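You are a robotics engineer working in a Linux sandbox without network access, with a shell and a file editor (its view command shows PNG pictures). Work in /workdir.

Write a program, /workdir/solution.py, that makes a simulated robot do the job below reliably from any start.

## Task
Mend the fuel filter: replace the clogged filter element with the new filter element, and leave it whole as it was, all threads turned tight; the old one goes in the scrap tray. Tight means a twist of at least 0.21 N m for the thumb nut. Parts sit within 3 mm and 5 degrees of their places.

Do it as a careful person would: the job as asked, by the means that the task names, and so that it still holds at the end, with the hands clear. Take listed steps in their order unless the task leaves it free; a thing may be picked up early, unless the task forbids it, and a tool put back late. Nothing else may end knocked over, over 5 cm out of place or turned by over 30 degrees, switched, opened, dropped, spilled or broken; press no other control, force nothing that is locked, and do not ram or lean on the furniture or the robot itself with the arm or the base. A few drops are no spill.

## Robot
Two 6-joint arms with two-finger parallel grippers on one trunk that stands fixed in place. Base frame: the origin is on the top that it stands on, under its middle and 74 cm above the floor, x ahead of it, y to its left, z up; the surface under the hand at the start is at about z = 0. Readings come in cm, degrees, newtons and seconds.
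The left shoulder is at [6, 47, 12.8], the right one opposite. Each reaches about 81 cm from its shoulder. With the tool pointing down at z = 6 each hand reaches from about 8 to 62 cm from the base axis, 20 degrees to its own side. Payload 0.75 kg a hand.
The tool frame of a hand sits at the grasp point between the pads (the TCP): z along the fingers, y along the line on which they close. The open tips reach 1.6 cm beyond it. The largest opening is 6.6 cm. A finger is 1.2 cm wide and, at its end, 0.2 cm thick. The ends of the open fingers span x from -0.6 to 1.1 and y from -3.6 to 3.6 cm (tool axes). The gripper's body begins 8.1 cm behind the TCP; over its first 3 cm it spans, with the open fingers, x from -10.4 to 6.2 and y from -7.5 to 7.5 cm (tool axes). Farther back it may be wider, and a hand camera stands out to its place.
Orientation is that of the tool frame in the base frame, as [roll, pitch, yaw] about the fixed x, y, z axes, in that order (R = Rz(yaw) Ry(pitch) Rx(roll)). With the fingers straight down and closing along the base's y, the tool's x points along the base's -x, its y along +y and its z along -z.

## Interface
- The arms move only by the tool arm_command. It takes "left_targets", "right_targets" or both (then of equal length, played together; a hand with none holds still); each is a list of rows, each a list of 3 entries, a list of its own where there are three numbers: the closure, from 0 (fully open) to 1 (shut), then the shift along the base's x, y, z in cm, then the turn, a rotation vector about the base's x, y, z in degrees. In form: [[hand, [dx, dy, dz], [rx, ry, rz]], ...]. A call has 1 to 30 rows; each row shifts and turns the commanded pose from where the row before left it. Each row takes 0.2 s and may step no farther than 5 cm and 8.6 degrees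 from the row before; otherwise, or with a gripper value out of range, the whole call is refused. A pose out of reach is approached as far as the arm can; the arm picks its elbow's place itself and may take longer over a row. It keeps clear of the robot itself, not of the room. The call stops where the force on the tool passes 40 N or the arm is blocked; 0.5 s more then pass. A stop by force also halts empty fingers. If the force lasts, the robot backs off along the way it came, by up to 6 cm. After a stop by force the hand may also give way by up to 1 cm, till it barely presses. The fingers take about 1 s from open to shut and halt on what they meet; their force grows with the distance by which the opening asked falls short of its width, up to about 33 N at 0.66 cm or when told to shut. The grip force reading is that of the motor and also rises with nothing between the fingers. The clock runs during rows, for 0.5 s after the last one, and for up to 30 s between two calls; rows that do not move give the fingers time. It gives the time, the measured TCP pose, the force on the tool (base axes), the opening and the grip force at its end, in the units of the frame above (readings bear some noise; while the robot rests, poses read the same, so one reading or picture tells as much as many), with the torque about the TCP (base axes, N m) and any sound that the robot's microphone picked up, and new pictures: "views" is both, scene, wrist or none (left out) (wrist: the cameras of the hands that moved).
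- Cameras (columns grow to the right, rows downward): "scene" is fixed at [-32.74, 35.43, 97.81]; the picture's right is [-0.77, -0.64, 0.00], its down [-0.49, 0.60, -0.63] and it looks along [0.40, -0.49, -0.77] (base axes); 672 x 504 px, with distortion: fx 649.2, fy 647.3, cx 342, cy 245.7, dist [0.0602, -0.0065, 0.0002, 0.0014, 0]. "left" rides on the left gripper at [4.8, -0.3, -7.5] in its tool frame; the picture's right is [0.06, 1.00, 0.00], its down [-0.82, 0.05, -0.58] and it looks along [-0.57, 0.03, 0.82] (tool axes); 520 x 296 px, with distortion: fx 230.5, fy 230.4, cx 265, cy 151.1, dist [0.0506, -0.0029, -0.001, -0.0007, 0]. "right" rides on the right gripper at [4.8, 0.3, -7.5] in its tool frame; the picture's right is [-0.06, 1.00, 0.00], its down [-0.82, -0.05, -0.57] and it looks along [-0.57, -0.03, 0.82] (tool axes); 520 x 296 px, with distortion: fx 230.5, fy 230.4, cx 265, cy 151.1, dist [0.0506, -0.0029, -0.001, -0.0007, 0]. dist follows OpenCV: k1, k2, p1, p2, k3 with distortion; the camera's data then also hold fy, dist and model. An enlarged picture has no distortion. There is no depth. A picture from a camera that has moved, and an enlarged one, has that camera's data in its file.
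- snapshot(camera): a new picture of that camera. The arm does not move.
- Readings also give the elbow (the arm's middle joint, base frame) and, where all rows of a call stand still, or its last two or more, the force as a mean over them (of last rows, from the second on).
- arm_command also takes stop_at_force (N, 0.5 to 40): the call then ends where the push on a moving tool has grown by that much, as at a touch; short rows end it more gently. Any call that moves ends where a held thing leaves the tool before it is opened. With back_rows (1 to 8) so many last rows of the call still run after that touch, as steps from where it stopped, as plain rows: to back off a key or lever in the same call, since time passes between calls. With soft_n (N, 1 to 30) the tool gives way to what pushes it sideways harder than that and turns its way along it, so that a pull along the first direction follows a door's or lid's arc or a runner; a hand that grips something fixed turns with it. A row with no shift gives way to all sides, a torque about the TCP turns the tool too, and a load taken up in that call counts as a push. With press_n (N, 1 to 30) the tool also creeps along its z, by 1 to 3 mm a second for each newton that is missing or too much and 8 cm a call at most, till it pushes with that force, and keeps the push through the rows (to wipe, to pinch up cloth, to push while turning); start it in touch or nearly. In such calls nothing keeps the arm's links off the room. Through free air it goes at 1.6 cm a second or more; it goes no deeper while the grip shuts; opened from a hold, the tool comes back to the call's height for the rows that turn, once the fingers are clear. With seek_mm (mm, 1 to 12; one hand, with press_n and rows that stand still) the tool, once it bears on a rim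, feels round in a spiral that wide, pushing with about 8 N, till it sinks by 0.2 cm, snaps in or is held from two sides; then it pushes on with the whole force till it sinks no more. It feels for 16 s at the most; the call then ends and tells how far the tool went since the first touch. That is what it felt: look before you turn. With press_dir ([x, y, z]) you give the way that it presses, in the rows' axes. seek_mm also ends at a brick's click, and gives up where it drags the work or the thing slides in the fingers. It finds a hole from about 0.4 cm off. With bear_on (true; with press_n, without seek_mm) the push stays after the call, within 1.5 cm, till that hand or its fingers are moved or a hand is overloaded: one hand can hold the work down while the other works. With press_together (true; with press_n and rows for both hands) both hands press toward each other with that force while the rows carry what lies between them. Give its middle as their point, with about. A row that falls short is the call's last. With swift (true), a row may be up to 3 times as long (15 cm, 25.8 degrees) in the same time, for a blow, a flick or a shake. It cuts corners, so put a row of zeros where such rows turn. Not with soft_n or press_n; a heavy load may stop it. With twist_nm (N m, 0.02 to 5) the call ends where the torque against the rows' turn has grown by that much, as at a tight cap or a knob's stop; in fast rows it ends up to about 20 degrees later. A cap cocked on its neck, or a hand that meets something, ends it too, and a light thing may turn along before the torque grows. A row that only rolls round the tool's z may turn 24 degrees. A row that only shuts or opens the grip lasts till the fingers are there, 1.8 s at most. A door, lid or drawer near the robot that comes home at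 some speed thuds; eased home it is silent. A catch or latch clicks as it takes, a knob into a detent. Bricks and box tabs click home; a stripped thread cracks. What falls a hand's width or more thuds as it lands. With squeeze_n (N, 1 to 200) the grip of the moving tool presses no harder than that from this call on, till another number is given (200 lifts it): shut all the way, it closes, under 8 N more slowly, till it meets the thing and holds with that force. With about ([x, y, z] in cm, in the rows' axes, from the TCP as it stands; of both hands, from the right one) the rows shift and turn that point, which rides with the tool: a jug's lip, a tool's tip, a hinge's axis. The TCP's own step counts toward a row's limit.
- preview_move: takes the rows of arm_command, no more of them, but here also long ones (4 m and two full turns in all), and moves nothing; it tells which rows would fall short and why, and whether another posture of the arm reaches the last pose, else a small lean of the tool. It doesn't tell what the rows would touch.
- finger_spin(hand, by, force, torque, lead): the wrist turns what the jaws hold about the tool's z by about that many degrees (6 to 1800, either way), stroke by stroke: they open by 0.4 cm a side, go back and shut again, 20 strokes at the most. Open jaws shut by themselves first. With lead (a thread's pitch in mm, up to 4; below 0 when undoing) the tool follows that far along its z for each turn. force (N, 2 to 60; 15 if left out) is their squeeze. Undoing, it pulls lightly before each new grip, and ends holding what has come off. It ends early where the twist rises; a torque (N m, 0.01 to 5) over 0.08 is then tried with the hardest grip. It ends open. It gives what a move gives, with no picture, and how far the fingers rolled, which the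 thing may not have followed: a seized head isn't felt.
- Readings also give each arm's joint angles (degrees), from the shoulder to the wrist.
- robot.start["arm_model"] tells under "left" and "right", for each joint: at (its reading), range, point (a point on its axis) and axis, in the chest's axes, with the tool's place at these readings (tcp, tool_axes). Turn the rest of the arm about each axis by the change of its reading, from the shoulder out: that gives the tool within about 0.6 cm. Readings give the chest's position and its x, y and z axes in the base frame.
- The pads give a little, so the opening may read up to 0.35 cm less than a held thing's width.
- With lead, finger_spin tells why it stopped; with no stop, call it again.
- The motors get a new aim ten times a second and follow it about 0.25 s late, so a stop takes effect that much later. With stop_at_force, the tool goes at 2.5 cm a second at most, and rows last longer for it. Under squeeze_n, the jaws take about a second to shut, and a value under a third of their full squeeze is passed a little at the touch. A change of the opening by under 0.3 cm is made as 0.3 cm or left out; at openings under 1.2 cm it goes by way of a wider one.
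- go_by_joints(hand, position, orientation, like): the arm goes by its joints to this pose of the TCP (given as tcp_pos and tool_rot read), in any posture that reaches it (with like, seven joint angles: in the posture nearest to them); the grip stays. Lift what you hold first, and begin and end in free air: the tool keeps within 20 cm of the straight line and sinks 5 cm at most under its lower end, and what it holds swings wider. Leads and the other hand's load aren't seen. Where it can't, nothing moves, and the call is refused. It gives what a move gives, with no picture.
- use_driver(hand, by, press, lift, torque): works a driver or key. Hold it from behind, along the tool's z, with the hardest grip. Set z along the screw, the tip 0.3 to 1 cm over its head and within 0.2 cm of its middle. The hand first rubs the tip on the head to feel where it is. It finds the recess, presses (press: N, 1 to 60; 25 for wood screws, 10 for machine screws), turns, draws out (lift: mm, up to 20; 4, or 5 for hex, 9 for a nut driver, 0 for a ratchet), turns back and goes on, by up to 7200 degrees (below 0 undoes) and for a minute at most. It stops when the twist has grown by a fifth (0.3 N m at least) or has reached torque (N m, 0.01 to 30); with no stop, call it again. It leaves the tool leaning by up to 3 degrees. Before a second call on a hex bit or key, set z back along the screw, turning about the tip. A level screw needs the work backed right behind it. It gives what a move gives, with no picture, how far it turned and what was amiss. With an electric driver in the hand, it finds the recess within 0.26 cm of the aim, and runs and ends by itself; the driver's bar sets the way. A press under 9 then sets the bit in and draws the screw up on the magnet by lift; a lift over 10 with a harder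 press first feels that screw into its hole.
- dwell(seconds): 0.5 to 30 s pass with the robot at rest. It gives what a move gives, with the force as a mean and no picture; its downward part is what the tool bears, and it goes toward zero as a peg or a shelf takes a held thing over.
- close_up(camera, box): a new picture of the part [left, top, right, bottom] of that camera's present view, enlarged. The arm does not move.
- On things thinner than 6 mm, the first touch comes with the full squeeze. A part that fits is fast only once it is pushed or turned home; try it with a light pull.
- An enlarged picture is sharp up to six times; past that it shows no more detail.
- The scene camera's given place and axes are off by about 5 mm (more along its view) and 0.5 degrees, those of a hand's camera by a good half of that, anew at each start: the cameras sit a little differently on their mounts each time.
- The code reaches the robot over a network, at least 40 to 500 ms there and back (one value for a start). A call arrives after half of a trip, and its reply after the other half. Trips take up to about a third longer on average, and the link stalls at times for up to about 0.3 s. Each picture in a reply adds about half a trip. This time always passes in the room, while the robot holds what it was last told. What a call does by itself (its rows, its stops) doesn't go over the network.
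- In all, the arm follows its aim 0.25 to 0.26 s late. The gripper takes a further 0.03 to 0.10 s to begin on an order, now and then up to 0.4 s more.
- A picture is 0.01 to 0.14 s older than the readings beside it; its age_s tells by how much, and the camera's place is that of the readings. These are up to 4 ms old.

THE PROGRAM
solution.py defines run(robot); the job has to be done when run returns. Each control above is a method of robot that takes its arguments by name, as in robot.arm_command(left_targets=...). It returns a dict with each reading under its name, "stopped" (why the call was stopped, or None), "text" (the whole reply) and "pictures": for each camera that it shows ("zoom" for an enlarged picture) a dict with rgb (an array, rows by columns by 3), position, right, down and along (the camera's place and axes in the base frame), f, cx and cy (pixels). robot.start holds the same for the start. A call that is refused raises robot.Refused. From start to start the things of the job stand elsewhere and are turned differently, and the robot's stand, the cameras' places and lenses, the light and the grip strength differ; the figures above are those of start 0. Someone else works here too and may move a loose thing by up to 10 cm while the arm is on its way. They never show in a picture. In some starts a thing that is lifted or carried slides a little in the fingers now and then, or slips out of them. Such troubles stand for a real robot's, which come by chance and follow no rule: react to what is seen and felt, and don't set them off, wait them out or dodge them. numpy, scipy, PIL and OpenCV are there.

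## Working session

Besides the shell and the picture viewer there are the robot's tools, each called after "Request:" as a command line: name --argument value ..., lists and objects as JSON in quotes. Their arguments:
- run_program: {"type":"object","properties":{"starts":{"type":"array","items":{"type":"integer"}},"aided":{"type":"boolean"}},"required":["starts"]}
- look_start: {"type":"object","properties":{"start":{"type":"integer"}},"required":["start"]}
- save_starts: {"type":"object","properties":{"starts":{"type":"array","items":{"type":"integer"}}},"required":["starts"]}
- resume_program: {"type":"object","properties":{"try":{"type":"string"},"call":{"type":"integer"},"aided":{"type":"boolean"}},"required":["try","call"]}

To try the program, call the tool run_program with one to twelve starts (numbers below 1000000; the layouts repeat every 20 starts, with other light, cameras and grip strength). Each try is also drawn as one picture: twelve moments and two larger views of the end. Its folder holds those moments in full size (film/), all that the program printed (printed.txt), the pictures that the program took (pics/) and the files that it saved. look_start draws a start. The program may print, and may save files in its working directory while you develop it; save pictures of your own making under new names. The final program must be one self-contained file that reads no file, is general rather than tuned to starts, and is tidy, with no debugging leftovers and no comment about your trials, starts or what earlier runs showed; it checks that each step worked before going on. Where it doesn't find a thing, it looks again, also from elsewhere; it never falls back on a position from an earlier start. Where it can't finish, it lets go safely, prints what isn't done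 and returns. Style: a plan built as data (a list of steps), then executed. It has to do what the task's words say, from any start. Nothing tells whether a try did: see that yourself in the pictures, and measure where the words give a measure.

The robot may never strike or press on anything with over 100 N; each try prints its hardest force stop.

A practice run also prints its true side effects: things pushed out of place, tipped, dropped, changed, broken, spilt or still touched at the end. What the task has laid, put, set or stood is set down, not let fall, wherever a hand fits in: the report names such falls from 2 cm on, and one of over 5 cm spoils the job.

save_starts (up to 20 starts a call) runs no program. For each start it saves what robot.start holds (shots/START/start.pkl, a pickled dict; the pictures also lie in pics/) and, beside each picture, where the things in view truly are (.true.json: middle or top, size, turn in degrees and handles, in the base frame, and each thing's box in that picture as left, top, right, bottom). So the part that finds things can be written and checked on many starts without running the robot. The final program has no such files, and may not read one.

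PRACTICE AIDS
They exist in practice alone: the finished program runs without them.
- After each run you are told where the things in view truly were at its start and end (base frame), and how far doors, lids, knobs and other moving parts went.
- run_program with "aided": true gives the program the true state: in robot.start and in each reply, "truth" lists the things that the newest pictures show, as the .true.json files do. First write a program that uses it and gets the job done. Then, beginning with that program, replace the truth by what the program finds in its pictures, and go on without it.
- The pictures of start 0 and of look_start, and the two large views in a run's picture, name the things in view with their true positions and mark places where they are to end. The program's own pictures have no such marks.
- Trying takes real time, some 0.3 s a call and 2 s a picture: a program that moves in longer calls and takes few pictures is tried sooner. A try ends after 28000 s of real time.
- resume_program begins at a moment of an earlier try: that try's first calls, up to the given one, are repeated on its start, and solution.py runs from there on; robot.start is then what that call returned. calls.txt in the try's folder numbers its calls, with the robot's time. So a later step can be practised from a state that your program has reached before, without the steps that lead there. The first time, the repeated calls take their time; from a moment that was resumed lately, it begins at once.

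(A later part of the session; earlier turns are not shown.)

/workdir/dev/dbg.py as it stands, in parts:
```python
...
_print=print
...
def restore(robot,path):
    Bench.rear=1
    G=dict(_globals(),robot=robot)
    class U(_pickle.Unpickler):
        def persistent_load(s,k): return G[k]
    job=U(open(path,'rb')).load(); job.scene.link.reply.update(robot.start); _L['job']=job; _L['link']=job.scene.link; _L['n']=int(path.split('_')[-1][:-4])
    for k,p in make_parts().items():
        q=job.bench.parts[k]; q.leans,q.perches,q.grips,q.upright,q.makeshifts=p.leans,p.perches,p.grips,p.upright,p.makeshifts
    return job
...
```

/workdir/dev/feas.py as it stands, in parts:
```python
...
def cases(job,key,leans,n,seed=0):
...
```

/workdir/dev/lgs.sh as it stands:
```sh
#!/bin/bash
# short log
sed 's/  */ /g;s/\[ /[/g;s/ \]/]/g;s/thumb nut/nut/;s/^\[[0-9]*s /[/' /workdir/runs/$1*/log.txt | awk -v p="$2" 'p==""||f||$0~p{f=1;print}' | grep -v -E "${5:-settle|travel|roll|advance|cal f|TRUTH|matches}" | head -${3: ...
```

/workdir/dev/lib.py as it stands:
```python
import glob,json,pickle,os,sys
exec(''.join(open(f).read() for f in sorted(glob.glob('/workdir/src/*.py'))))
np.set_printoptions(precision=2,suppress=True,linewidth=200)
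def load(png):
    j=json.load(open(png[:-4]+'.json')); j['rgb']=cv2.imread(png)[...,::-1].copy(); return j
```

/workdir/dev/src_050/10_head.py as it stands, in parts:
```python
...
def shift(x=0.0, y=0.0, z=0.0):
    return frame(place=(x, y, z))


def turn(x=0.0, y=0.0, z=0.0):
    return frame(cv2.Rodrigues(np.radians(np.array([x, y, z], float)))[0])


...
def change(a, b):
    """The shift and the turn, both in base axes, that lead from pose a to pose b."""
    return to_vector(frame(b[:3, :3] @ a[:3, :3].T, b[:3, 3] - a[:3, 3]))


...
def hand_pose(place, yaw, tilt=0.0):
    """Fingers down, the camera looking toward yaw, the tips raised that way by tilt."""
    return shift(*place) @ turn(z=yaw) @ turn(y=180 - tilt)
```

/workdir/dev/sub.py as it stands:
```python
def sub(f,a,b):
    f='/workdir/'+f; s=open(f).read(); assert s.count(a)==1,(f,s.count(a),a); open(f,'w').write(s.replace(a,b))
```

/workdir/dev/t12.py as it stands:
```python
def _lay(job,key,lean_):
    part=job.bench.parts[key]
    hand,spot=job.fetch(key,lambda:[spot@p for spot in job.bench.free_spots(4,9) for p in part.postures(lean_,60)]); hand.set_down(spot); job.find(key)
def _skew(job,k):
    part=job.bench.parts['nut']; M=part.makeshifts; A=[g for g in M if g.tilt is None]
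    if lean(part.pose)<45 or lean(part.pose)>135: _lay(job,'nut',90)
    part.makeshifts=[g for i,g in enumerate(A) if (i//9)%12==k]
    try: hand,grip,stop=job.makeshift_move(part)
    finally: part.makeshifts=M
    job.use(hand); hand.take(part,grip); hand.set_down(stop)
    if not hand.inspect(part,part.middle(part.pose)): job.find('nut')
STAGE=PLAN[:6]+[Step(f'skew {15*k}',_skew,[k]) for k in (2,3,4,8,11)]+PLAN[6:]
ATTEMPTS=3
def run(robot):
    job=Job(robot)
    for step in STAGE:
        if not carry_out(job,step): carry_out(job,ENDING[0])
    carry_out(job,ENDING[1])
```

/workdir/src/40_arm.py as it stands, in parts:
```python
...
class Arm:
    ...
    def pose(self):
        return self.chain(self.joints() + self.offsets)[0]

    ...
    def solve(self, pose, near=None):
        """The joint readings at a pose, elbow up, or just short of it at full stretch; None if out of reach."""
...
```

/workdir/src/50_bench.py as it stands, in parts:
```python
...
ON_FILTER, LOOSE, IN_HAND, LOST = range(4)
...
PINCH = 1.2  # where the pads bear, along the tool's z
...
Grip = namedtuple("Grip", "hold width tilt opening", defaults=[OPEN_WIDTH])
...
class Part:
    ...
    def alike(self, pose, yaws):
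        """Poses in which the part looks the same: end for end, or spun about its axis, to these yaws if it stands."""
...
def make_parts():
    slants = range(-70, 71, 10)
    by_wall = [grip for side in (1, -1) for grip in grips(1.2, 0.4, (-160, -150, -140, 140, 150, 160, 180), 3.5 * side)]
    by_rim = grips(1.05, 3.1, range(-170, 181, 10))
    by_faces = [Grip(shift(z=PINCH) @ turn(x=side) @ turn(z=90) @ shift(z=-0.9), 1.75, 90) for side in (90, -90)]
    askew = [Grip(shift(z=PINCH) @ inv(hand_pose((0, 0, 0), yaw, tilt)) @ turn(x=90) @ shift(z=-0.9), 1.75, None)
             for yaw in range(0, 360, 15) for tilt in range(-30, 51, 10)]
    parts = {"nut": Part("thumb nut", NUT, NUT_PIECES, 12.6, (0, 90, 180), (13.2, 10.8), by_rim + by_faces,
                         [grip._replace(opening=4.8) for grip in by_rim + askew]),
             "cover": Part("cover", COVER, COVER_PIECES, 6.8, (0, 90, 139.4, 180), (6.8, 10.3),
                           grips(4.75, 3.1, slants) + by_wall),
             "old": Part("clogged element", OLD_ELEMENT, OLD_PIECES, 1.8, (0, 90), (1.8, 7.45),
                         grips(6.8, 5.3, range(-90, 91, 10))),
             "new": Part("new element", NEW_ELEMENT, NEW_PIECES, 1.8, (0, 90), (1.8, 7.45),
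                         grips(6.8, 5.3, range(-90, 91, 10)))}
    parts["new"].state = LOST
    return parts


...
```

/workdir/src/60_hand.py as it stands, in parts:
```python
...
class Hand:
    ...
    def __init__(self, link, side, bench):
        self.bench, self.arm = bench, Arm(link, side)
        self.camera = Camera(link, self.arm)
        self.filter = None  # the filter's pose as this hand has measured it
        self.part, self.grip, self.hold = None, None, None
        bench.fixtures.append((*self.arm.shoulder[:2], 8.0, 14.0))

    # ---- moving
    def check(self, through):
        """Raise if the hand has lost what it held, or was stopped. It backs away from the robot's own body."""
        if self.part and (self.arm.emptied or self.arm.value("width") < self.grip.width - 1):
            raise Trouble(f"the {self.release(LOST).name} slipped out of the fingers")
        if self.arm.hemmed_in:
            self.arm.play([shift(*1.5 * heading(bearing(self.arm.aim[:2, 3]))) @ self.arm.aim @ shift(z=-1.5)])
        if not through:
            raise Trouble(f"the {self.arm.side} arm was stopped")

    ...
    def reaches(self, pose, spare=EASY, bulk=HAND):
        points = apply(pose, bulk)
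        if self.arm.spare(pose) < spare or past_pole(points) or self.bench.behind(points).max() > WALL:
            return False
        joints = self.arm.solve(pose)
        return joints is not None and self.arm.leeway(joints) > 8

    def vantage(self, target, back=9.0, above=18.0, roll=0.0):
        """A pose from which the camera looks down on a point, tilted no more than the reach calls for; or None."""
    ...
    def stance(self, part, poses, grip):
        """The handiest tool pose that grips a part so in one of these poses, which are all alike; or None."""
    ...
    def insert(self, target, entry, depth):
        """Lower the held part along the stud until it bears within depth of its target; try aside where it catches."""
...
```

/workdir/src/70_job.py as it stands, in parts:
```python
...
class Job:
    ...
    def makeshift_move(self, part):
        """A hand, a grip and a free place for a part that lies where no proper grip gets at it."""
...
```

View /workdir/runs/053_start0/film/06_355s.png

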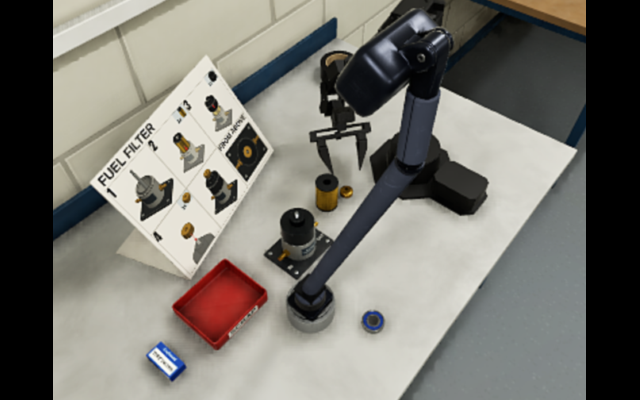

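```bash
cd /workdir; for r in 037_start225 042_start39; do grep -B4 -A2 TEXT runs/$r/log.txt | cut -c1-200 | head -24; echo; done
```

```text
[374s #221]   tool [[-0.49, -0.77, -0.41], [-0.59, 0.64, -0.49], [0.64, 0.0, -0.77]]
[381s #222]   travel right [ 21.78 -37.75   5.58] tilt 50 j6 150 err [-0.12  0.08  0.09  0.12  0.15  0.12]
[384s #224]   hold thumb nut [0.9, 0.93, 0.73] d [ 0.05 -0.01  0.04  0.02  1.93  0.02] [ 22.25 -38.72   4.89] lean 87 to 120 true [22.6, -38.6, 4.8] tilt 89 yaw -152.0
[389s #229]   settle [-0.    0.04  0.04  0.3  -0.03 -0.2 ] F [-0.8 -1.3 -1. ]
[393s #234] TEXT ["right hand out of reach, approached as far as the arm can: row 1 (row 1: the arm would meet the robot's body; short by 0.5 cm and 0.0 degrees)"]
[394s #235] TEXT ["right hand out of reach, approached as far as the arm can: row 1 (row 1: the arm would meet the robot's body; short by 0.5 cm and 0.0 degrees)"]
[395s #236] TEXT ["right hand out of reach, approached as far as the arm can: row 1 (row 1: the arm would meet the robot's body; short by 0.5 cm and 0.0 degrees)"]
[395s #237] TEXT ["right hand out of reach, approached as far as the arm can: row 1 (row 1: the arm would meet the robot's body; short by 0.5 cm and 0.0 degrees)"]
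[396s #238] TEXT ["right hand out of reach, approached as far as the arm can: row 1 (row 1: the arm would meet the robot's body; short by 0.5 cm and 0.0 degrees)"]
[396s #238]   advance -> None n 9 end [-0.01 -0.    0.62] Fz [-1, 0, 1, 1, 1, 0, 0, 0, 0] Fxy [0.3 0. ]
[398s #240]  released thumb nut 3 [ 22.44 -39.17   4.41] lean 90 to 120

[493s #223]    judge [-16.84  11.93   1.61] lean 90 to -0 score 0.33 [0.43, 0.18, 0.42]
[493s #223]    judge [-16.54  11.17   1.61] lean 90 to 37 score 0.21 [0.33, 0.11, 0.16]
[493s #223]    judge [-16.63  11.2    1.61] lean 90 to -105 score 0.13 [0.24, 0.12, 0.17]
[493s #223]  inspected thumb nut [-15.9   10.5    1.61] False  true [14.7, -13.3, 0.9] tilt 180 yaw 12.0
[500s #224] TEXT ["left hand out of reach, approached as far as the arm can: row 8 (row 8: the arm would meet the robot's body; short by 1.4 cm and 2.0 degrees)"]
[501s #225] TEXT ["left hand out of reach, approached as far as the arm can: row 1 (row 1: the arm would meet the robot's body; short by 1.7 cm and 1.0 degrees)"]
[502s #226] TEXT ["left hand out of reach, approached as far as the arm can: row 1 (row 1: the arm would meet the robot's body; short by 1.3 cm and 1.0 degrees)"]
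[503s #227] TEXT ["left hand out of reach, approached as far as the arm can: row 1 (row 1: the arm would meet the robot's body; short by 0.6 cm and 1.0 degrees)"]
[503s #227] PRINT set the thumb nut aside: the left arm did not get to [28. 47. 32.]
[504s #228] TEXT ["left hand out of reach, approached as far as the arm can: row 2 (row 2: the arm would meet the robot's body; short by 2.6 cm and 3.0 degrees)"]
[510s #230] STOPPED arm_command stopped in row 6 (left hand): the force on the tool passed its limit at 54 N (the readings are from after the stop); the commanded pose is now the measured one
[510s #230] PRINT set the thumb nut aside: the left arm was stopped
[513s #231] TEXT ["left hand out of reach, approached as far as the arm can: row 11 (row 11: the arm would meet the robot's body; short by 2.0 cm and 3.0 degrees)"]
[522s #233] TEXT ['left hand out of reach, approached as far as the arm can: row 5 (row 5: joint 6 at its end (1 is at the shoulder); short by 2.1 cm and 1.0 degrees)']
[525s #234] PRINT set the thumb nut aside: the left arm did not get to [28. 47. 32.]
[525s #234] PRINT set the thumb nut aside: the left arm cannot reach [28. 47. 32.]
```

```bash
cd /workdir; cat dev/sub.py; python3 - <<'E'
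import sys; sys.path.insert(0,'dev')
from sub import sub
sub('src/50_bench.py','''    by_faces = [Grip(shift(z=PINCH) @ turn(x=side) @ turn(z=90) @ shift(z=-0.9), 1.75, 90) for side in (90, -90)]
    askew = [Grip(shift(z=PINCH) @ inv(hand_pose((0, 0, 0), yaw, tilt)) @ turn(x=90) @ shift(z=-0.9), 1.75, None)
''','''    by_faces = [Grip(shift(z=PINCH) @ turn(x=side) @ turn(z=90) @ shift(z=-0.9), 1.75, 90) for side in (90, -90)]
    askew = [Grip(shift(z=PINCH) @ inv(hand_pose((0, 0, 0), yaw, tilt)) @ turn(y=90) @ shift(z=-0.9), 1.75, None)
''')
sub('src/60_hand.py','''        self.part, self.grip, self.hold = None, None, None
        bench''','''        self.part, self.grip, self.hold = None, None, None
        self.barred = []  # the poses at which the robot's own body was in the way
        bench''')
sub('src/60_hand.py','''        if self.arm.hemmed_in:
''','''        if self.arm.hemmed_in:
            self.barred.append(self.arm.pose())
''')
sub('src/60_hand.py','''            return False
        joints = self.arm.solve(pose)
''','''            return False
        if any(norm(change(pose, other) / (4, 4, 4, 30, 30, 30)) < 1 for other in self.barred):
            return False
        joints = self.arm.solve(pose)
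''')
E
cat dev/feas.py; cat dev/t11.py; cat build.sh clean.sh
```

```text
def sub(f,a,b):
    f='/workdir/'+f; s=open(f).read(); assert s.count(a)==1,(f,s.count(a),a); open(f,'w').write(s.replace(a,b))
# feas.py state.pkl key lean [n] : where a first grip exists
import glob,json,pickle,os,sys,time
os.chdir('/tmp'); exec(''.join(open(f).read() for f in sorted(glob.glob('/workdir/src/*.py'))+['/workdir/dev/dbg.py'])); os.chdir('/workdir'); print=_print
class Rb: start={}; Refused=Exception
def cases(job,key,leans,n,seed=0):
    rng=np.random.default_rng(seed); b=job.bench; p=b.parts[key]; p.state=LOST; F=b.filter[:3,3]; ob=b.obstacles(); out=[]
    while len(out)<n:
        spot=F+(-4,0,0)+rng.normal(0,14,3)*(1,1,0); l=leans[rng.integers(len(leans))]
        pose=shift(*spot[:2],b.floor(spot))@turn(z=rng.uniform(0,360))@p.postures(l,360)[0]
        pts=apply(pose,np.vstack([Lathe.spun(c,np.arange(12)*np.pi/6) for c in p.shape.corners]))
        if clearance(pts,ob)<0.05 or spot[0]<F[0]-27 or spot[0]>F[0]+15 or len({b.floor(x) for x in pts})>1: continue
        out.append((spot,l,pose))
    return out
if __name__=='__main__':
  for path in sys.argv[2:]:
    job=restore(Rb,path); b=job.bench; line=path.split('/')[1]
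    for key,leans in (('nut',[90]),('cover',[90]),('new',[90])):
        p=b.parts[key]; st=p.state,p.pose; R=[]
        for spot,l,pose in cases(job,key,leans,int(sys.argv[1])):
            p.state,p.pose=LOOSE,pose
            R.append(min([s.effort for h in job.hands for A in [h.alike(p,pose)] for g in p.grips for s in [h.stance(p,A,g.hold)] if s],default=np.inf))
        p.state,p.pose=st; R=np.array(R); line+=f' | {key}{leans[0]:.0f} {np.isinf(R).mean():.2f} {((R>15)&~np.isinf(R)).mean():.2f}'
    print(line,flush=True)
def run(robot):
    job=restore(robot,'/workdir/runs/045_start241/state_420.pkl'); job.bench.rear=1
    if not hasattr(job.bench,'tray_home'): job.bench.tray_home=job.bench.tray
    for step in PLAN[10:]+ENDING:
        if not carry_out(job,step): print('failed',step.title); break
cd /workdir; cat src/*.py dev/dbg.py "$@" > solution.py; python3 -m py_compile solution.py
cd /workdir; python3 - <<'P'
import glob
open('solution.py','w').write('\n\n\n'.join(open(f).read().strip('\n') for f in sorted(glob.glob('src/*.py')))+'\n')
P
python3 -m py_compile solution.py
```

```bash
cd /workdir; sed -i 's/    for k,p in make_parts().items():/    for h in job.hands: h.__dict__.setdefault("barred",[]); h.arm.__dict__.setdefault("hemmed_in",False)\n&/' dev/dbg.py
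cat > dev/feas2.py <<'E'
exec(open('/workdir/dev/feas.py').read().split("if __name__")[0])
for path in sys.argv[2:]:
    job=restore(Rb,path); b=job.bench; p=b.parts['nut']; R=[]
    for spot,l,pose in cases(job,'nut',[0,90,90,180],int(sys.argv[1])):
        p.state,p.pose=LOOSE,pose
        A={h:h.alike(p,pose) for h in job.hands}
        ok=any(h.stance(p,A[h],g) for h in job.hands for g in p.grips)
        ok2=ok
        if not ok:
            try: job.makeshift_move(p); ok2=True
            except Trouble: pass
            _print('  ',spot[:2].round(1),l,ok2,'filter',b.filter[:2,3].round(0))
        R.append((ok,ok2))
    _print(path,1-np.mean(R,0),flush=True)
E
ls runs/049_start3001/state* runs/049_start3002/state* | head -30 | tr '\n' ' '; (timeout 500 python3 dev/feas2.py 150 runs/053_start0/state_118.pkl > /tmp/a.txt 2>&1 & timeout 500 python3 dev/feas2.py 150 runs/053_start1/$(cd runs/053_start1; ls state_1??.pkl | tail -1) > /tmp/b.txt 2>&1; wait); cat /tmp/a.txt /tmp/b.txt
```

```text
runs/049_start3001/state_0.pkl runs/049_start3001/state_129.pkl runs/049_start3001/state_148.pkl runs/049_start3001/state_16.pkl runs/049_start3001/state_181.pkl runs/049_start3001/state_225.pkl runs/049_start3001/state_23.pkl runs/049_start3001/state_27.pkl runs/049_start3001/state_294.pkl runs/049_start3001/state_348.pkl runs/049_start3001/state_379.pkl runs/049_start3001/state_478.pkl runs/049_start3001/state_482.pkl runs/049_start3001/state_49.pkl runs/049_start3002/state_0.pkl runs/049_start3002/state_125.pkl runs/049_start3002/state_143.pkl runs/049_start3002/state_16.pkl runs/049_start3002/state_178.pkl runs/049_start3002/state_23.pkl runs/049_start3002/state_230.pkl runs/049_start3002/state_27.pkl runs/049_start3002/state_302.pkl runs/049_start3002/state_359.pkl runs/049_start3002/state_397.pkl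 runs/049_start3002/state_48.pkl runs/049_start3002/state_498.pkl runs/049_start3002/state_502.pkl    [-10.5  -4.3] 180 False filter [ 12. -10.]
   [-12.1  -2.8] 180 False filter [ 12. -10.]
   [-13.1   4.6] 180 False filter [ 12. -10.]
   [1.  7.4] 90 True filter [ 12. -10.]
   [ 3.5 -5.7] 0 False filter [ 12. -10.]
   [ 4.3 -4.8] 180 False filter [ 12. -10.]
   [-6.  -8.1] 90 True filter [ 12. -10.]
   [-0.  -8.3] 90 True filter [ 12. -10.]
   [-14.6  -4.6] 90 False filter [ 12. -10.]
   [ 3.6 -5.9] 0 False filter [ 12. -10.]
   [-9.2 -3.2] 0 False filter [ 12. -10.]
   [-12.4  -9.4] 90 True filter [ 12. -10.]
   [-12.9   2.1] 0 False filter [ 12. -10.]
   [-9.5 -1.4] 180 False filter [ 12. -10.]
   [-10.5  -8.4] 90 True filter [ 12. -10.]
   [-8.3 -5.8] 0 False filter [ 12. -10.]
   [-11.8  -0.4] 90 False filter [ 12. -10.]
   [-8.7 -6. ] 90 True filter [ 12. -10.]
   [-5.2 -3.5] 0 False filter [ 12. -10.]
   [-10.5  -7.3] 90 True filter [ 12. -10.]
   [-7.1 -4.6] 0 False filter [ 12. -10.]
runs/053_start0/state_118.pkl [0.14 0.09]
   [ 5.2 -3.5] 90 True filter [27.  5.]
   [3.1 5.6] 90 True filter [27.  5.]
runs/053_start1/state_193.pkl [0.01 0.  ]
```

```bash
cd /workdir; ./build.sh dev/t12.py
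```

```text
(no output)
```

Request:
run_program --starts '[0,1]' --aided true

```text
start 0: the program ran to its end; ended at 1286 s after 832 calls; force stops 0; side effects: none; picture: runs/054_start0/film.png
truly, at the start (base frame, cm): new filter element middle [12.9, -23.5, 4.1], turned -125.0 degrees; filter cover middle [12.0, -10.0, 9.7], turned -90.0 degrees; thumb nut middle [12.0, -10.0, 13.5], turned -90.0 degrees; scrap top [15.0, 11.0, 0.4], turned -90.0 degrees; duct tape middle [44.0, -65.0, 2.4], turned -30.0 degrees; valve pack middle [14.4, 26.0, 1.1], turned 180.0 degrees; leaflet middle [40.3, -6.0, 13.3], turned -72.0 degrees
truly, at the end (base frame, cm): filter cover middle [11.9, -10.0, 9.7], turned -86.0 degrees; thumb nut middle [12.0, -10.0, 13.5], turned -178.0 degrees; clogged filter element middle [15.0, 12.6, 4.5], turned -88.0 degrees; scrap top [15.0, 11.0, 0.4], turned -90.0 degrees; duct tape middle [44.0, -65.0, 2.4], turned -30.0 degrees; valve pack middle [14.4, 26.0, 1.1], turned 180.0 degrees
set the thumb nut aside: the thumb nut slipped out of the fingers
skew 165: the thumb nut slipped out of the fingers
skew 165: no hand can move the thumb nut
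skew 165: no hand can move the thumb nut
set the cover aside: the cover slipped out of the fingers
set the cover aside: the cover slipped out of the fingers
set the cover aside: the cover slipped out of the fingers
start the thumb nut on its thread: the thumb nut slipped out of the fingers

start 1: the program ran to its end; ended at 1467 s after 928 calls; force stops 0; side effects: none; picture: runs/054_start1/film.png
truly, at the start (base frame, cm): new filter element middle [37.2, -13.5, 4.1], turned -56.0 degrees; filter cover middle [27.0, 5.0, 9.7], turned -90.0 degrees; thumb nut middle [27.0, 5.0, 13.5], turned -90.0 degrees; scrap top [30.0, 26.0, 0.4], turned -90.0 degrees; scrap tray middle [30.0, 26.0, 1.8], turned -90.0 degrees; valve pack middle [29.4, 41.0, 1.1], turned 180.0 degrees; leaflet middle [59.1, -1.4, 13.3], turned -94.0 degrees; ball bearing middle [3.4, 9.0, 0.7], turned -97.0 degrees
truly, at the end (base frame, cm): filter cover middle [26.9, 5.0, 9.7], turned -99.0 degrees; thumb nut middle [27.0, 5.0, 13.5], turned 179.0 degrees; clogged filter element middle [29.9, 27.1, 4.5], turned -111.0 degrees; valve pack middle [29.4, 41.0, 1.1], turned 180.0 degrees; scrap tray middle [30.0, 26.0, 1.8], turned -90.0 degrees; duct tape middle [59.0, -50.0, 2.4], turned -30.0 degrees
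put the cover on: the cover is not where it was
```

```bash
cd /workdir; for r in 054_start0 054_start1; do echo "#### $r"; dev/lgs.sh $r "skew 30" 200 170 "settle|travel|roll|cal f|TRUTH|matches|measure|judge" | awk '/set the cover/{exit} {print}' | cut -c1-170; done
```

```text
#### 054_start0
[#125] ===== skew 30
[#125] next move nut right grip tilt -130 w 3.1 to [3. -28.5 1.61] lean 90 to -60 goal cpu 7.9
[#146] advance -> None n 9 end [-0.04 0.04 -0.06] Fz [0, 1, 1, 2, 0, 1, 1, 1, 1] Fxy [0.3 -1.2]
[#153] closed nut 3.02 33.0
[#158] hold nut [0.99, 0.99, 0.61] d [-0.05 0.01 0.11 0.03 -0.04 -0.03] [2.56 -28.23 5.01] lean 91 to -60 true [3.1, -28.4, 5.2] tilt 92 yaw -151.0
[#169] advance -> -0.29 n 7 end [-0.04 -0.04 -0.29] Fz [0, 1, 1, 0, 0, 3, 16] Fxy [-2.1 2.6]
[#171] released nut 1 [2.96 -28.54 1.32] lean 90 to -60
[#180] inspected nut [3. -28.8 1.61] True [2.82 -28.37 1.61] lean 90 to -59 true [3.4, -28.7, 1.6] tilt 90 yaw -149.0
[#201] advance -> None n 10 end [-0.04 -0.04 0.02] Fz [0, 0, 1, 1, 1, 1, 1, 0, 1, 1] Fxy [0.2 -0.4]
[#208] closed nut 3.23 33.0
[#212] hold nut [0.9, 0.58, 0.91] d [0.01 -0.1 0.02 0.03 0.09 -0.16] [-1.59 -17.74 4.93] lean 90 to 1 true [-1.1, -17.8, 5.0] tilt 90 yaw -88.0
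[#223] advance -> -0.13 n 6 end [0.01 0.01 -0.13] Fz [0, 0, 0, 0, 0, 13] Fxy [0.3 -4.7]
[#225] released nut 1 [-1.48 -18.01 1.48] lean 90 to 0
[#233] inspected nut [-1.48 -18.01 1.61] True [-1.66 -17.96 1.61] lean 90 to -3 true [-1.1, -18.1, 1.5] tilt 90 yaw -92.0
[#233] ===== skew 45
[#251] advance -> None n 10 end [0. -0.02 -0.03] Fz [0, 1, 2, 0, 1, 1, 1, 2, 2, 0] Fxy [-0.3 -0.3]
[#254] closed nut 2.94 32.8
[#259] hold nut [0.93, 0.91, 0.91] d [0.03 0.22 -0.07 0.21 -0.68 1.02] [23.84 -22.77 4.94] lean 90 to 44 true [23.9, -23.0, 4.7] tilt 90 yaw -47.0
[#269] advance -> 0.14 n 5 end [-0.02 0.01 0.14] Fz [0, 0, 0, 1, 7] Fxy [-1.6 -2.1]
[#271] released nut 1 [23.97 -22.52 1.76] lean 90 to 44
[#279] inspected nut [23.97 -22.52 1.61] True [23.84 -22.36 1.61] lean 91 to 44 true [24.0, -22.7, 1.5] tilt 90 yaw -47.0
[#279] ===== skew 60
[#296] advance -> None n 10 end [0.05 -0.03 0.09] Fz [1, 0, 2, 1, 1, 1, 1, 1, 1, 1] Fxy [0.6 0.2]
[#298] closed nut 1.76 33.0
[#303] hold nut [0.48, 0.41, 0.31] d [-0.21 -0.11 0.04 0.1 -1.48 -0.11] [-1.42 -17.98 4.81] lean 89 to 0 true [-1.1, -18.1, 5.0] tilt 90 yaw -118.0
[#310] advance -> -0.28 n 6 end [0.04 -0.1 -0.28] Fz [0, 0, 0, 0, 0, 8] Fxy [0.4 -1.8]
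[#312] released nut 1 [-1.46 -18.11 1.33] lean 90 to 0
[#319] inspected nut [-1.46 -18.11 1.61] True [-1.78 -17.94 1.61] lean 90 to -29 true [-1.2, -18.2, 1.5] tilt 90 yaw -118.0
[#319] ===== skew 120
[#335] advance -> None n 10 end [-0.06 0.08 0.08] Fz [0, 0, 2, 1, 2, 0, 1, 1, 2, 1] Fxy [0.6 -0.7]
[#339] closed nut 1.78 32.8
[#344] hold nut [0.21, 0.27, 0.22] d [0. 0. 0. 0. 0. 0.] [24.14 -22.79 4.56] lean 90 to 0 true [24.2, -22.9, 4.4] tilt 90 yaw -59.0
[#354] advance -> 0.02 n 5 end [0.03 -0. 0.02] Fz [0, 0, 0, 1, 10] Fxy [0.2 -0.9]
[#356] released nut 1 [23.99 -22.53 1.63] lean 90 to 0
[#364] inspected nut [23.99 -22.53 1.61] True [23.82 -22.57 1.61] lean 90 to 31 true [24.2, -22.8, 1.6] tilt 90 yaw -58.0
[#364] ===== skew 165
[#384] advance -> None n 9 end [-0.09 -0.02 -0.02] Fz [1, 0, 0, 1, 1, 1, 2, 1, 1] Fxy [0.4 -0.3]
[#391] closed nut 3.02 33.0
[#393] released nut 3 [24.26 -22.74 5.66] lean 90 to 31
[#393] PRINT skew 165: the nut slipped out of the fingers
[#393] PRINT skew 165: no hand can move the nut
[#393] PRINT skew 165: no hand can move the nut
[#393] ===== set down what the hands hold
#### 054_start1
[#148] ===== skew 30
[#148] next move nut right grip tilt 50 w 3.1 to [25.5 -10.5 1.61] lean 90 to 180 goal cpu 9.0
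[#166] advance -> None n 9 end [0.05 -0.01 -0.06] Fz [1, 2, 0, 1, 0, 0, 1, 1, 1] Fxy [-0.8 -1.2]
[#168] closed nut 3.09 32.8
[#172] hold nut [0.89, 0.88, 0.87] d [0.09 0.01 -0.14 -0.08 0.6 0.1] [24.85 -10.55 4.97] lean 90 to 180 true [24.9, -10.6, 5.0] tilt 89 yaw -89.0
[#183] advance -> -0.01 n 6 end [0.06 -0. -0.01] Fz [0, 1, 1, 0, 2, 8] Fxy [-1.7 -3.8]
[#185] released nut 1 [25.56 -10.52 1.62] lean 90 to -180
[#194] inspected nut [25.2 -12.6 1.61] True [25.45 -12.44 1.61] lean 90 to 178 true [25.5, -12.6, 1.6] tilt 90 yaw -92.0
[#212] advance -> None n 9 end [0.1 0.11 0.14] Fz [0, 2, 1, 1, 0, 1, 1, 0, 1] Fxy [0.6 0.6]
[#218] closed nut 3.25 33.7
[#222] hold nut [0.93, 0.93, 0.91] d [0.02 -0.1 0.14 0.01 -0.35 0.29] [13.31 4.16 4.77] lean 91 to 89 true [13.3, 4.1, 4.8] tilt 90 yaw 180.0
[#233] advance -> -0.06 n 6 end [-0.01 0.02 -0.06] Fz [-1, 0, -1, 0, 1, 9] Fxy [0.6 -0.2]
[#235] released nut 1 [13.48 4.54 1.54] lean 90 to 90
[#242] inspected nut [13.48 4.54 1.61] True [13.36 4.59 1.61] lean 89 to 90 true [13.4, 4.5, 1.6] tilt 90 yaw -180.0
[#242] ===== skew 45
[#263] advance -> None n 10 end [0.07 -0.19 0.14] Fz [1, 1, 1, 1, 1, 1, 1, 2, 1, 0] Fxy [0. -0.8]
[#266] closed nut 1.77 32.6
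[#270] hold nut [0.35, 0.34, 0.28] d [0. 0. 0. 0. 0. 0.] [25.35 -10.26 5.06] lean 91 to 45 true [25.5, -10.5, 5.3] tilt 81 yaw 87.0
[#281] advance -> -0.22 n 6 end [0.07 -0.03 -0.22] Fz [0, 0, 0, 0, -1, 7] Fxy [0. -0.1]
[#283] released nut 1 [25.58 -10.53 1.39] lean 90 to 45
[#290] inspected nut [25.58 -10.53 1.61] True [25.77 -11.85 1.61] lean 90 to 1 true [26.0, -11.6, 1.6] tilt 90 yaw 91.0
[#290] ===== skew 60
[#309] advance -> None n 10 end [0.03 0.05 0.01] Fz [0, 1, 0, 1, 2, 1, 1, 0, 1, 1] Fxy [1. -0.2]
[#311] closed nut 1.78 32.7
[#315] hold nut [0.42, 0.37, 0.21] d [-0.12 -0.15 -0.01 -0.07 1.02 0.1] [13.19 4.38 4.78] lean 91 to 45 true [13.0, 4.3, 5.0] tilt 91 yaw 105.0
[#323] advance -> -0.3 n 7 end [-0.1 0.04 -0.3] Fz [0, 0, 2, 0, 0, 0, 7] Fxy [0. -1.9]
[#325] released nut 1 [13.39 4.59 1.31] lean 90 to 45
[#332] inspected nut [13.39 4.59 1.61] True [13.05 4.77 1.61] lean 90 to 15 true [13.1, 4.6, 1.6] tilt 90 yaw 105.0
[#332] ===== skew 120
[#356] advance -> None n 10 end [0. 0.15 -0.07] Fz [1, 0, 0, 1, 2, 1, 2, 1, 1, 1] Fxy [-0.4 0.1]
[#363] closed nut 1.77 33.0
[#367] hold nut [0.37, 0.36, 0.32] d [0. 0. 0. 0. 0. 0.] [25.98 -10.16 4.94] lean 90 to 45 true [26.6, -10.2, 5.2] tilt 104 yaw 161.0
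[#377] advance -> -0.12 n 7 end [-0.03 -0.03 -0.12] Fz [0, 0, 0, 0, 0, 4, 10] Fxy [-1.6 5.4]
[#379] released nut 1 [25.47 -10.53 1.5] lean 90 to 45
[#386] inspected nut [25.47 -10.53 1.61] True [28.69 -12.07 1.61] lean 90 to 72 true [28.9, -11.9, 1.6] tilt 90 yaw -18.0
[#386] ===== skew 165
[#408] advance -> None n 9 end [-0.04 -0.04 -0.03] Fz [1, 1, 0, 1, 0, 0, 2, 1, 0] Fxy [0.7 0.5]
[#415] closed nut 3.3 33.3
[#419] hold nut [0.96, 0.96, 0.71] d [0.17 -0.06 0.21 -0. -0.06 0.33] [13.18 3.97 4.77] lean 90 to 90 true [13.2, 3.8, 4.9] tilt 89 yaw 0.0
[#428] advance -> -0.08 n 7 end [-0.14 0. -0.08] Fz [1, 0, 1, 0, 0, 4, 10] Fxy [-1.2 -2.1]
[#430] released nut 1 [13.34 4.45 1.52] lean 90 to 90
[#437] inspected nut [13.34 4.45 1.61] True [15.16 4.37 1.61] lean 90 to 92 true [15.3, 4.3, 1.5] tilt 90 yaw 2.0
```

```bash
cd /workdir; ./build.sh dev/t11.py; ls runs | grep 241
```

```text
038_start241
045_start241
051_start241
052_start241
```

Request:
resume_program --try "045_start241" --call 420 --aided true

```text
start 241: the program ran to its end; ended at 988 s after 99 calls; force stops 0; side effects: none; picture: runs/055_start241/film.png
truly, at the start (base frame, cm): new filter element middle [37.2, -13.5, 4.1], turned -56.0 degrees; filter cover middle [27.0, 5.0, 9.7], turned -90.0 degrees; thumb nut middle [27.0, 5.0, 13.5], turned -90.0 degrees; scrap top [30.0, 26.0, 0.4], turned -90.0 degrees; scrap tray middle [30.0, 26.0, 1.8], turned -90.0 degrees; valve pack middle [29.4, 41.0, 1.1], turned 180.0 degrees; leaflet middle [59.1, -1.4, 13.3], turned -94.0 degrees; ball bearing middle [3.4, 9.0, 0.7], turned -97.0 degrees
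truly, at the end (base frame, cm): filter cover middle [26.9, 5.0, 9.7], turned -92.0 degrees; thumb nut middle [2.4, 6.1, 1.7], turned 32.0 degrees; clogged filter element middle [29.7, 26.9, 4.5], turned -66.0 degrees; ball bearing middle [3.3, 9.3, 0.7], turned -97.0 degrees; scrap tray middle [30.0, 26.0, 1.8], turned -90.0 degrees; valve pack middle [29.4, 41.0, 1.1], turned 180.0 degrees; duct tape middle [59.0, -50.0, 2.4], turned -30.0 degrees
start the thumb nut on its thread: the thumb nut is not where it was
start the thumb nut on its thread: the thumb nut is not where it was
start the thumb nut on its thread: the thumb nut is not where it was
start the thumb nut on its thread: the thumb nut is not where it was
start the thumb nut on its thread: the thumb nut is not where it was
start the thumb nut on its thread: the thumb nut is not where it was
start the thumb nut on its thread: the left arm was stopped
start the thumb nut on its thread: the thumb nut is not where it was
failed start the thumb nut on its thread
```

```bash
cd /workdir; dev/lgs.sh 055_start241 "start the" 40 200 "settle|roll|cal f|TRUTH|matches"; ls runs/055_start241/fits | head -30 | tr '\n' ' '
```

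```text
[#420] ===== start the nut on its thread
[#420] next move nut left grip tilt None w 1.75 to [40.5 6. 1.61] lean 90 to 45 STOP cpu 7.7
[#422] travel left [3.17 9.33 7.76] tilt 29 j6 -14 err [0.08 -0.15 -0.48 0.49 -0.46 0.02]
[#424] measure nut 2.5 False (0.3, [0.37, 0.63, 0.05, 0.04, -0.01, -0.96]) [1.94 6.17 1.61] lean 89 to 79 true [2.4, 6.1, 1.7] tilt 141 yaw 32.0
[#424] PRINT start the nut on its thread: the thumb nut is not where it was
[#425] travel left [2.77 15.24 22.] tilt 0 j6 -2 err [-0.06 -0.19 0.51 -1.45 -0.24 0.14]
[#427] travel left [11.37 7.08 19.61] tilt 0 j6 -96 err [0.06 -0.42 0.09 -0.11 0.92 -0.07]
[#429] travel left [3.19 15.27 19.61] tilt 0 j6 -2 err [-0.08 -0.2 0.47 -1.4 -0.06 -0.21]
[#431] travel left [-6.02 11.72 19.06] tilt 10 j6 94 err [-0.14 -0.32 0.07 0.01 -0.98 -0.02]
[#432] judge [2.08 6.15 1.61] lean 91 to 79 score 0.47 [0.37, 0.62, 0.3]
[#432] judge [2.1 6.18 0.9] lean 0 to -27 score 0.41 [0.33, 0.41, 0.41]
[#432] judge [2.35 6.73 1.61] lean 90 to -125 score 0.4 [0.37, 0.45, 0.39]
[#432] inspected nut [2.4 6.3 1.61] True [2.08 6.15 1.61] lean 91 to 79 true [2.4, 6.1, 1.7] tilt 141 yaw 32.0
[#432] next move nut left grip tilt None w 1.75 to [40.5 6. 1.61] lean 90 to 90 STOP cpu 7.8
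[#434] travel left [3.65 9.37 7.65] tilt 31 j6 125 err [0.11 -0.09 -0.09 1.38 -0.24 0.08]
[#436] measure nut 2.5 False (0.29, [0.26, 0.56, -0.02, -1.32, 0.26, -1.11]) [2.08 6.15 1.61] lean 91 to 79 true [2.4, 6.1, 1.7] tilt 141 yaw 32.0
[#436] PRINT start the nut on its thread: the thumb nut is not where it was
[#438] travel left [2.88 15.22 22.] tilt 0 j6 -3 err [0.03 -0.03 0.28 -0.98 0.18 0.1]
[#440] travel left [10.78 6.66 19.61] tilt 0 j6 -96 err [0.35 -0.19 -0.27 0.39 0.3 0.16]
[#442] travel left [2.71 14.95 19.61] tilt 0 j6 -2 err [0.05 -0.02 0.18 -0.68 -0.06 0.1]
[#444] travel left [-6.54 11.54 19.06] tilt 10 j6 94 err [-0.13 -0.07 -0.41 0.31 -0.71 0.38]
[#445] judge [2.08 6.06 1.61] lean 90 to 79 score 0.55 [0.52, 0.61, 0.29]
[#445] judge [2.11 6.19 0.9] lean 0 to -30 score 0.41 [0.37, 0.41, 0.41]
[#445] judge [1.75 6.47 1.61] lean 91 to -46 score 0.39 [0.34, 0.21, 0.45]
[#445] inspected nut [1.8 6. 1.61] True [2.08 6.06 1.61] lean 90 to 79 true [2.4, 6.1, 1.7] tilt 141 yaw 32.0
[#445] next move nut left grip tilt -60 w 3.1 to [40.5 6. 1.61] lean 90 to 45 STOP cpu 7.7
[#447] travel left [4.19 9.61 7.32] tilt 33 j6 -51 err [0.2 -0.02 -0.48 0.31 0.15 0.28]
[#449] measure nut 2.5 False (0.21, [0.29, 0.64, 0.03, -0.0, 0.0, -2.93]) [2.08 6.06 1.61] lean 90 to 79 true [2.4, 6.1, 1.7] tilt 141 yaw 32.0
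[#449] PRINT start the nut on its thread: the thumb nut is not where it was
[#450] travel left [2.89 15.13 22.] tilt 0 j6 -3 err [-0.08 -0.01 0.4 -1.05 0.07 -0.29]
[#452] travel left [11.07 7.31 19.61] tilt 0 j6 -96 err [0.38 -0.1 -0.03 0.28 0.15 -0.12]
[#454] travel left [2.96 15.56 19.61] tilt 0 j6 -3 err [0.08 0.04 0.43 -0.9 -0.34 -0.2]
[#456] travel left [-6.28 12.09 19.06] tilt 10 j6 94 err [-0.06 -0.11 -0.18 0.51 -0.82 -0.27]
[#457] judge [2.1 6.12 1.61] lean 90 to 78 score 0.43 [0.39, 0.52, 0.21]
[#457] judge [2.42 6.71 1.61] lean 89 to -125 score 0.41 [0.5, 0.37, 0.39]
[#457] judge [2.17 6.86 1.61] lean 90 to -85 score 0.4 [0.44, 0.36, 0.35]
[#457] inspected nut [2.1 6.6 1.61] True [2.1 6.12 1.61] lean 90 to 78 true [2.4, 6.1, 1.7] tilt 141 yaw 32.0
[#457] next move nut left grip tilt -60 w 3.1 to [40.5 6. 1.61] lean 90 to 45 STOP cpu 7.4
[#459] travel left [4.28 9.66 7.31] tilt 33 j6 -52 err [0.1 -0.08 -0.25 0.34 -0.06 -0.2]
[#461] measure nut 2.5 False (0.23, [0.24, 0.49, -0.07, -0.12, 0.03, -1.75]) [2.1 6.12 1.61] lean 90 to 78 true [2.4, 6.1, 1.7] tilt 141 yaw 32.0
424_001.jpg 424_001.pkl 424_002.jpg 424_002.pkl 428_003.jpg 428_003.pkl 430_004.jpg 430_004.pkl 432_005.jpg 432_005.pkl 436_006.jpg 436_006.pkl 436_007.jpg 436_007.pkl 441_008.jpg 441_008.pkl 443_009.jpg 443_009.pkl 445_010.jpg 445_010.pkl 449_011.jpg 449_011.pkl 449_012.jpg 449_012.pkl 453_013.jpg 453_013.pkl 455_014.jpg 455_014.pkl 457_015.jpg 457_015.pkl 
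```

```bash
cd /workdir; cat src/30_vision.py; ls runs/055_start241/inspect* runs/050_start3039/inspect*; head -30 dev/tcls.py
```

```text
# ---------------------------------------------------------------- seeing

def given_pose(picture):
    return axes_frame([picture["right"], picture["down"], picture["along"]], picture["position"])


class View:
    """A picture, and the pose of the camera that took it."""

    def __init__(self, picture, pose):
        self.rgb, self.pose = picture["rgb"], pose
        self.size = np.array(self.rgb.shape[1::-1])
        self.focal = picture["f"]
        self.matrix = np.array([[picture["f"], 0, picture["cx"]],
                                [0, picture.get("fy", picture["f"]), picture["cy"]], [0, 0, 1]])
        self.distortion = np.array(picture.get("dist", np.zeros(5)), float)
        self.colour = cv2.GaussianBlur(self.rgb.astype(np.float32), (0, 0), 0.8)
        self.tones = np.dstack([self.colour.mean(2), self.colour[..., 0] - self.colour[..., 2]])
        self.blind = np.zeros(self.rgb.shape[:2], np.uint8)

    @property
    def eye(self):
        return self.pose[:3, 3]

    def depth(self, points):
        return (np.asarray(points) - self.eye) @ self.pose[:3, 2]

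    def pixels(self, points):
        local = (np.asarray(points) - self.eye) @ self.pose[:3, :3]
        x, y = (local[..., k] / np.maximum(local[..., 2], 0.5) for k in (0, 1))
        k1, k2, p1, p2, _ = self.distortion
        r2 = np.minimum(x * x + y * y, 4.0)
        gain = 1 + k1 * r2 + k2 * r2 * r2
        bent = np.stack([x * gain + 2 * p1 * x * y + p2 * (r2 + 2 * x * x),
                         y * gain + p1 * (r2 + 2 * y * y) + 2 * p2 * x * y], -1)
        return bent * self.matrix.diagonal()[:2] + self.matrix[:2, 2]

    def sample(self, image, pixels):
        pixels = np.asarray(pixels, np.float32)
        grid = pixels if pixels.ndim == 3 else pixels[None]
        values = cv2.remap(image, grid[..., 0], grid[..., 1], cv2.INTER_LINEAR, borderMode=cv2.BORDER_REPLICATE)
        return values if pixels.ndim == 3 else values[0]

    def shows(self, pixels):
        inside = ((pixels > 3) & (pixels < self.size - 4)).all(-1)
        return inside & (self.sample(self.blind, pixels) == 0)

    def paint(self, image, points, value):
        """Fill the hull of these points in an image of the view."""
        hull = cv2.convexHull(np.clip(self.pixels(points), -1e4, 1e4).round().astype(np.int32))
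        cv2.fillConvexPoly(image, hull, value)

    def blank(self, points):
        """Disregard what lies behind the hull of these points."""
        self.paint(self.blind, points, 255)


def outline(view, model, pose, others=()):
    """The edge points of a model (shapes, each at its height) that nothing hides from the camera."""
    eye = apply(inv(pose), view.eye)
    rows = np.vstack([shape.edges(eye - (0, 0, z)) + np.r_[0, 0, z, np.zeros(7)] for shape, z in model])
    for shape, place in [(shape, pose @ shift(z=z)) for shape, z in model] + list(others):
        rows = rows[~shape.hides(apply(inv(place), view.eye), apply(inv(place) @ pose, rows[:, :3]))]
    return rows


def in_picture(view, rows, pose):
    """The pixels of edge points and their outward normals in the picture."""
    pixels, ahead, outside = (view.pixels(apply(pose, rows[:, :3] + 0.01 * step))
                              for step in (0, rows[:, 3:6], rows[:, 6:9]))
    normals = unit(ahead - pixels)[:, ::-1] * (-1, 1)
    return pixels, normals * np.sign(((outside - pixels) * normals).sum(1))[:, None]


def contrast(slopes, tones):
    """How much the changes in brightness and in yellowness speak for an edge of each tone."""
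    light, yellow = slopes[..., 0], slopes[..., 1]
    return np.select([tones == DARK, tones == BRIGHT, tones == BRASS], [light, -light, -yellow], abs(light))


def nearest_edges(view, pixels, normals, tones, reach):
    """For each point, how far along its normal the best edge lies, and how clear that is (0 to 1)."""
    steps = np.arange(-reach - 2, reach + 2.01, 0.5)
    line = pixels[:, None] + steps[None, :, None] * normals[:, None]
    across = (normals[:, ::-1] * (-1, 1))[:, None]
    profile = sum(view.sample(view.tones, line + side * across) for side in (-1.5, 0, 1.5)) / 3
    rise, steps = contrast(profile[:, 4:] - profile[:, :-4], tones[:, None]), steps[3:-3]
    level = np.where(tones[:, None] == BRASS, 30, (profile[:, 5:-1, 0] + profile[:, 1:-5, 0]) / 6 + 8)
    before, middle, after = rise[:, :-2], rise[:, 1:-1], rise[:, 2:]
    clear = np.where((middle >= before) & (middle > after), np.clip(middle / level, 0, 1), 0)
    best = np.arange(len(pixels)), np.argmax(clear * np.exp(-0.5 * (steps / reach) ** 2), 1)
    bend = np.minimum(before[best] - 2 * middle[best] + after[best], -1e-6)
    return steps[best[1]] + 0.25 * np.clip((before[best] - after[best]) / bend, -2, 2), clear[best]


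def best_slide(view, rows, pose, span):
    """The slide across the picture, of up to span pixels, that lays an outline best on its edges."""
    stride = max(1.0, span / 22)
    pixels, normals = in_picture(view, rows[::2], pose)
    smooth = cv2.GaussianBlur(view.tones, (0, 0), max(1.0, stride))
    grid = np.arange(-span, span + 0.01, stride)
    slides = np.stack(np.meshgrid(grid, grid), -1).reshape(-1, 2)
    spots = pixels[None] + slides[:, None]
    slopes = view.sample(smooth, spots + stride * normals) - view.sample(smooth, spots - stride * normals)
    votes = np.clip(contrast(slopes, rows[None, ::2, 9]), -10, 25) * view.shows(spots)
    return slides[np.argmax(votes.sum(1) * (1 - 0.15 * (norm(slides, axis=1) / span) ** 2))]


Fit = namedtuple("Fit", "pose weight support count")


def fit(view, model, pose, freedom, pivot, search=0.0, reach=0.4, others=()):
    """Lay a model's outline on the picture's edges.

    freedom is how far the pose may be off along and about the axes of pivot, a frame given in the pose's own.
    search and reach (cm) bound the first slide of the whole outline and each point's look for its edge.
    support is the share of the points in view that end on an edge.
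    """
    start, nothing = pose @ pivot, Fit(pose, np.zeros((6, 6)), 0.0, 0)
    scale = view.focal / max(view.depth(start[:3, 3]), 4.0)
    rows = outline(view, model, pose, others)
    if len(rows) < 12:
        return nothing
    if search:
        pose = shift(*view.pose[:3, :2] @ best_slide(view, rows, pose, search * scale) / scale) @ pose
    prior = np.diag(1 / np.array(freedom, float) ** 2)
    nudges = [pivot @ from_vector(v) @ inv(pivot) for v in np.eye(6) * 1e-3]
    for span in np.geomspace(max(reach * scale, 2.5), 2.0, 6):
        rows = outline(view, model, pose, others)
        if len(rows) >= 12:
            rows = rows[view.shows(view.pixels(apply(pose, rows[:, :3])))]
        if len(rows) < 12:
            return nothing
        pixels, normals = in_picture(view, rows, pose)
        offsets, clear = nearest_edges(view, pixels, normals, rows[:, 9], span)
        jacobian = np.stack([((view.pixels(apply(pose @ nudge, rows[:, :3])) - pixels) * normals).sum(1) * 1e3
                             for nudge in nudges], 1)
        step, spread = np.zeros(6), max(0.6, span / 4)
        for _ in range(5):
            misses = offsets - jacobian @ step
            weights = np.where(clear > 0.12, clear, 0) / (1 + (misses / spread) ** 2) / (2.5 * spread) ** 2
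            weight = jacobian.T @ (weights[:, None] * jacobian)
            step = np.linalg.solve(weight + prior,
                                   jacobian.T @ (weights * offsets) - prior @ to_vector(inv(start) @ pose @ pivot))
        pose = pose @ pivot @ from_vector(step) @ inv(pivot)
    good = (clear > 0.15) & (abs(misses) < max(1.0, 0.055 * scale))
    return Fit(pose, weight, good.mean(), good.sum())


runs/050_start3039/inspect_176.pkl
runs/050_start3039/inspect_256.pkl
runs/050_start3039/inspect_464.pkl
runs/050_start3039/inspect_51.pkl
runs/050_start3039/inspect_510.pkl
runs/050_start3039/inspect_559.pkl
runs/050_start3039/inspect_617.pkl
runs/055_start241/inspect_432.pkl
runs/055_start241/inspect_445.pkl
runs/055_start241/inspect_457.pkl
runs/055_start241/inspect_469.pkl
runs/055_start241/inspect_482.pkl
runs/055_start241/inspect_494.pkl
__name__='x'; exec(open('/workdir/dev/tfind.py').read())
pal=np.array([(220,220,220),(0,0,0),(0,200,255),(0,0,255),(255,0,255)],np.uint8); rows=[]
for n in map(int,sys.argv[1:]):
    T=truths(n); v=views(n)[0]; c=np.array(T['thumb nut']['centre'])*(1,1,0); p=v.pixels(c+(0,0,7)).astype(int)
    sl=np.s_[max(p[1]-70,0):p[1]+70,max(p[0]-70,0):p[0]+70]
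    im,mg=stencil(v.eye,FILTER_PIECES,shift(*c),7,.3); h=len(im)//2*.3
    seen=top_view(v,colour_classes(v),table_grid(c[:2]-h,c[:2]+h+.15,.3,7),UNSEEN)
    R=lambda a:cv2.resize(a,(230,230),interpolation=cv2.INTER_NEAREST)
    rows.append(np.vstack([R(v.rgb[...,::-1][sl]),R(pal[colour_classes(v)][sl]),R(pal[seen]),R(pal[im])]))
cv2.imwrite('/workdir/pics/m.png',np.hstack(rows))
```

```bash
cd /workdir; ls runs/055_start241/pics | head -12; cat runs/055_start241/pics/$(ls runs/055_start241/pics | grep json | head -3 | tail -1) | head -c 700; echo; grep -l "inspect_" dev/*.py; cat dev/refit.py | head -30; ls runs/*/inspect_*.pkl | wc -l
```

```text
468_zoom.json
468_zoom.png
472_zoom.json
472_zoom.png
474_left.json
474_left.png
476_zoom.json
476_zoom.png
478_zoom.json
478_zoom.png
480_zoom.json
480_zoom.png
{"position": [2.92, 19.82, 29.78], "right": [0.9966, -0.0824, -0.0004], "down": [-0.0651, -0.7899, 0.6097], "along": [-0.0506, -0.6076, -0.7926], "f": 230.5, "cx": 265.0, "cy": 151.1, "fy": 230.4, "dist": [0.0506, -0.0029, -0.001, -0.0007, 0], "model": "radial", "age_s": 0.051}
dev/dbg.py
dev/t6.py
dev/t7.py
exec(open('/workdir/dev/lib.py').read())
def picture(run,n):
    # the n-th call's picture
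    names=[l.split() for l in open(f'{run}/calls.txt')]; k=sum(1 for l in names[:n] if l[-1] in('snapshot','close_up'))
    return sorted(f for f in glob.glob(f'{run}/pics/*.png') if not os.path.basename(f).startswith('000'))[k-1]
def saved(f):
    d=pickle.load(open(f,'rb')); run=f.split('/fits')[0]; p=load(picture(run,d['pic'])); v=View(p,d['cam'])
    v.blind=np.unpackbits(d['blind'])[:v.blind.size].reshape(v.blind.shape)*255; return d,v
def draw(view,model,pose,others=(),scale=1,text=''):
    im=np.ascontiguousarray(cv2.resize(view.rgb[...,::-1],None,fx=scale,fy=scale,interpolation=cv2.INTER_CUBIC)); rows=outline(view,model,pose,others)
    px,n=in_picture(view,rows,pose); off,cl=nearest_edges(view,px,n,rows[:,9],2.0); ok=view.shows(px)
    for p,o,c in zip((px[ok]+.5)*scale-.5,off[ok],cl[ok]): cv2.circle(im,(int(round(p[0])),int(round(p[1]))),1,(0,255,0) if c>.15 and abs(o)<1.3 else (0,0,255),-1)
    cv2.putText(im,text,(4,12),0,.42,(255,0,255)); return im
def sheet(ims,cols,name='pics/m.png'):
    ims=ims+[ims[0]*0]*(-len(ims)%cols); cv2.imwrite(name,np.vstack([np.hstack(ims[k:k+cols]) for k in range(0,len(ims),cols)]))
328
```

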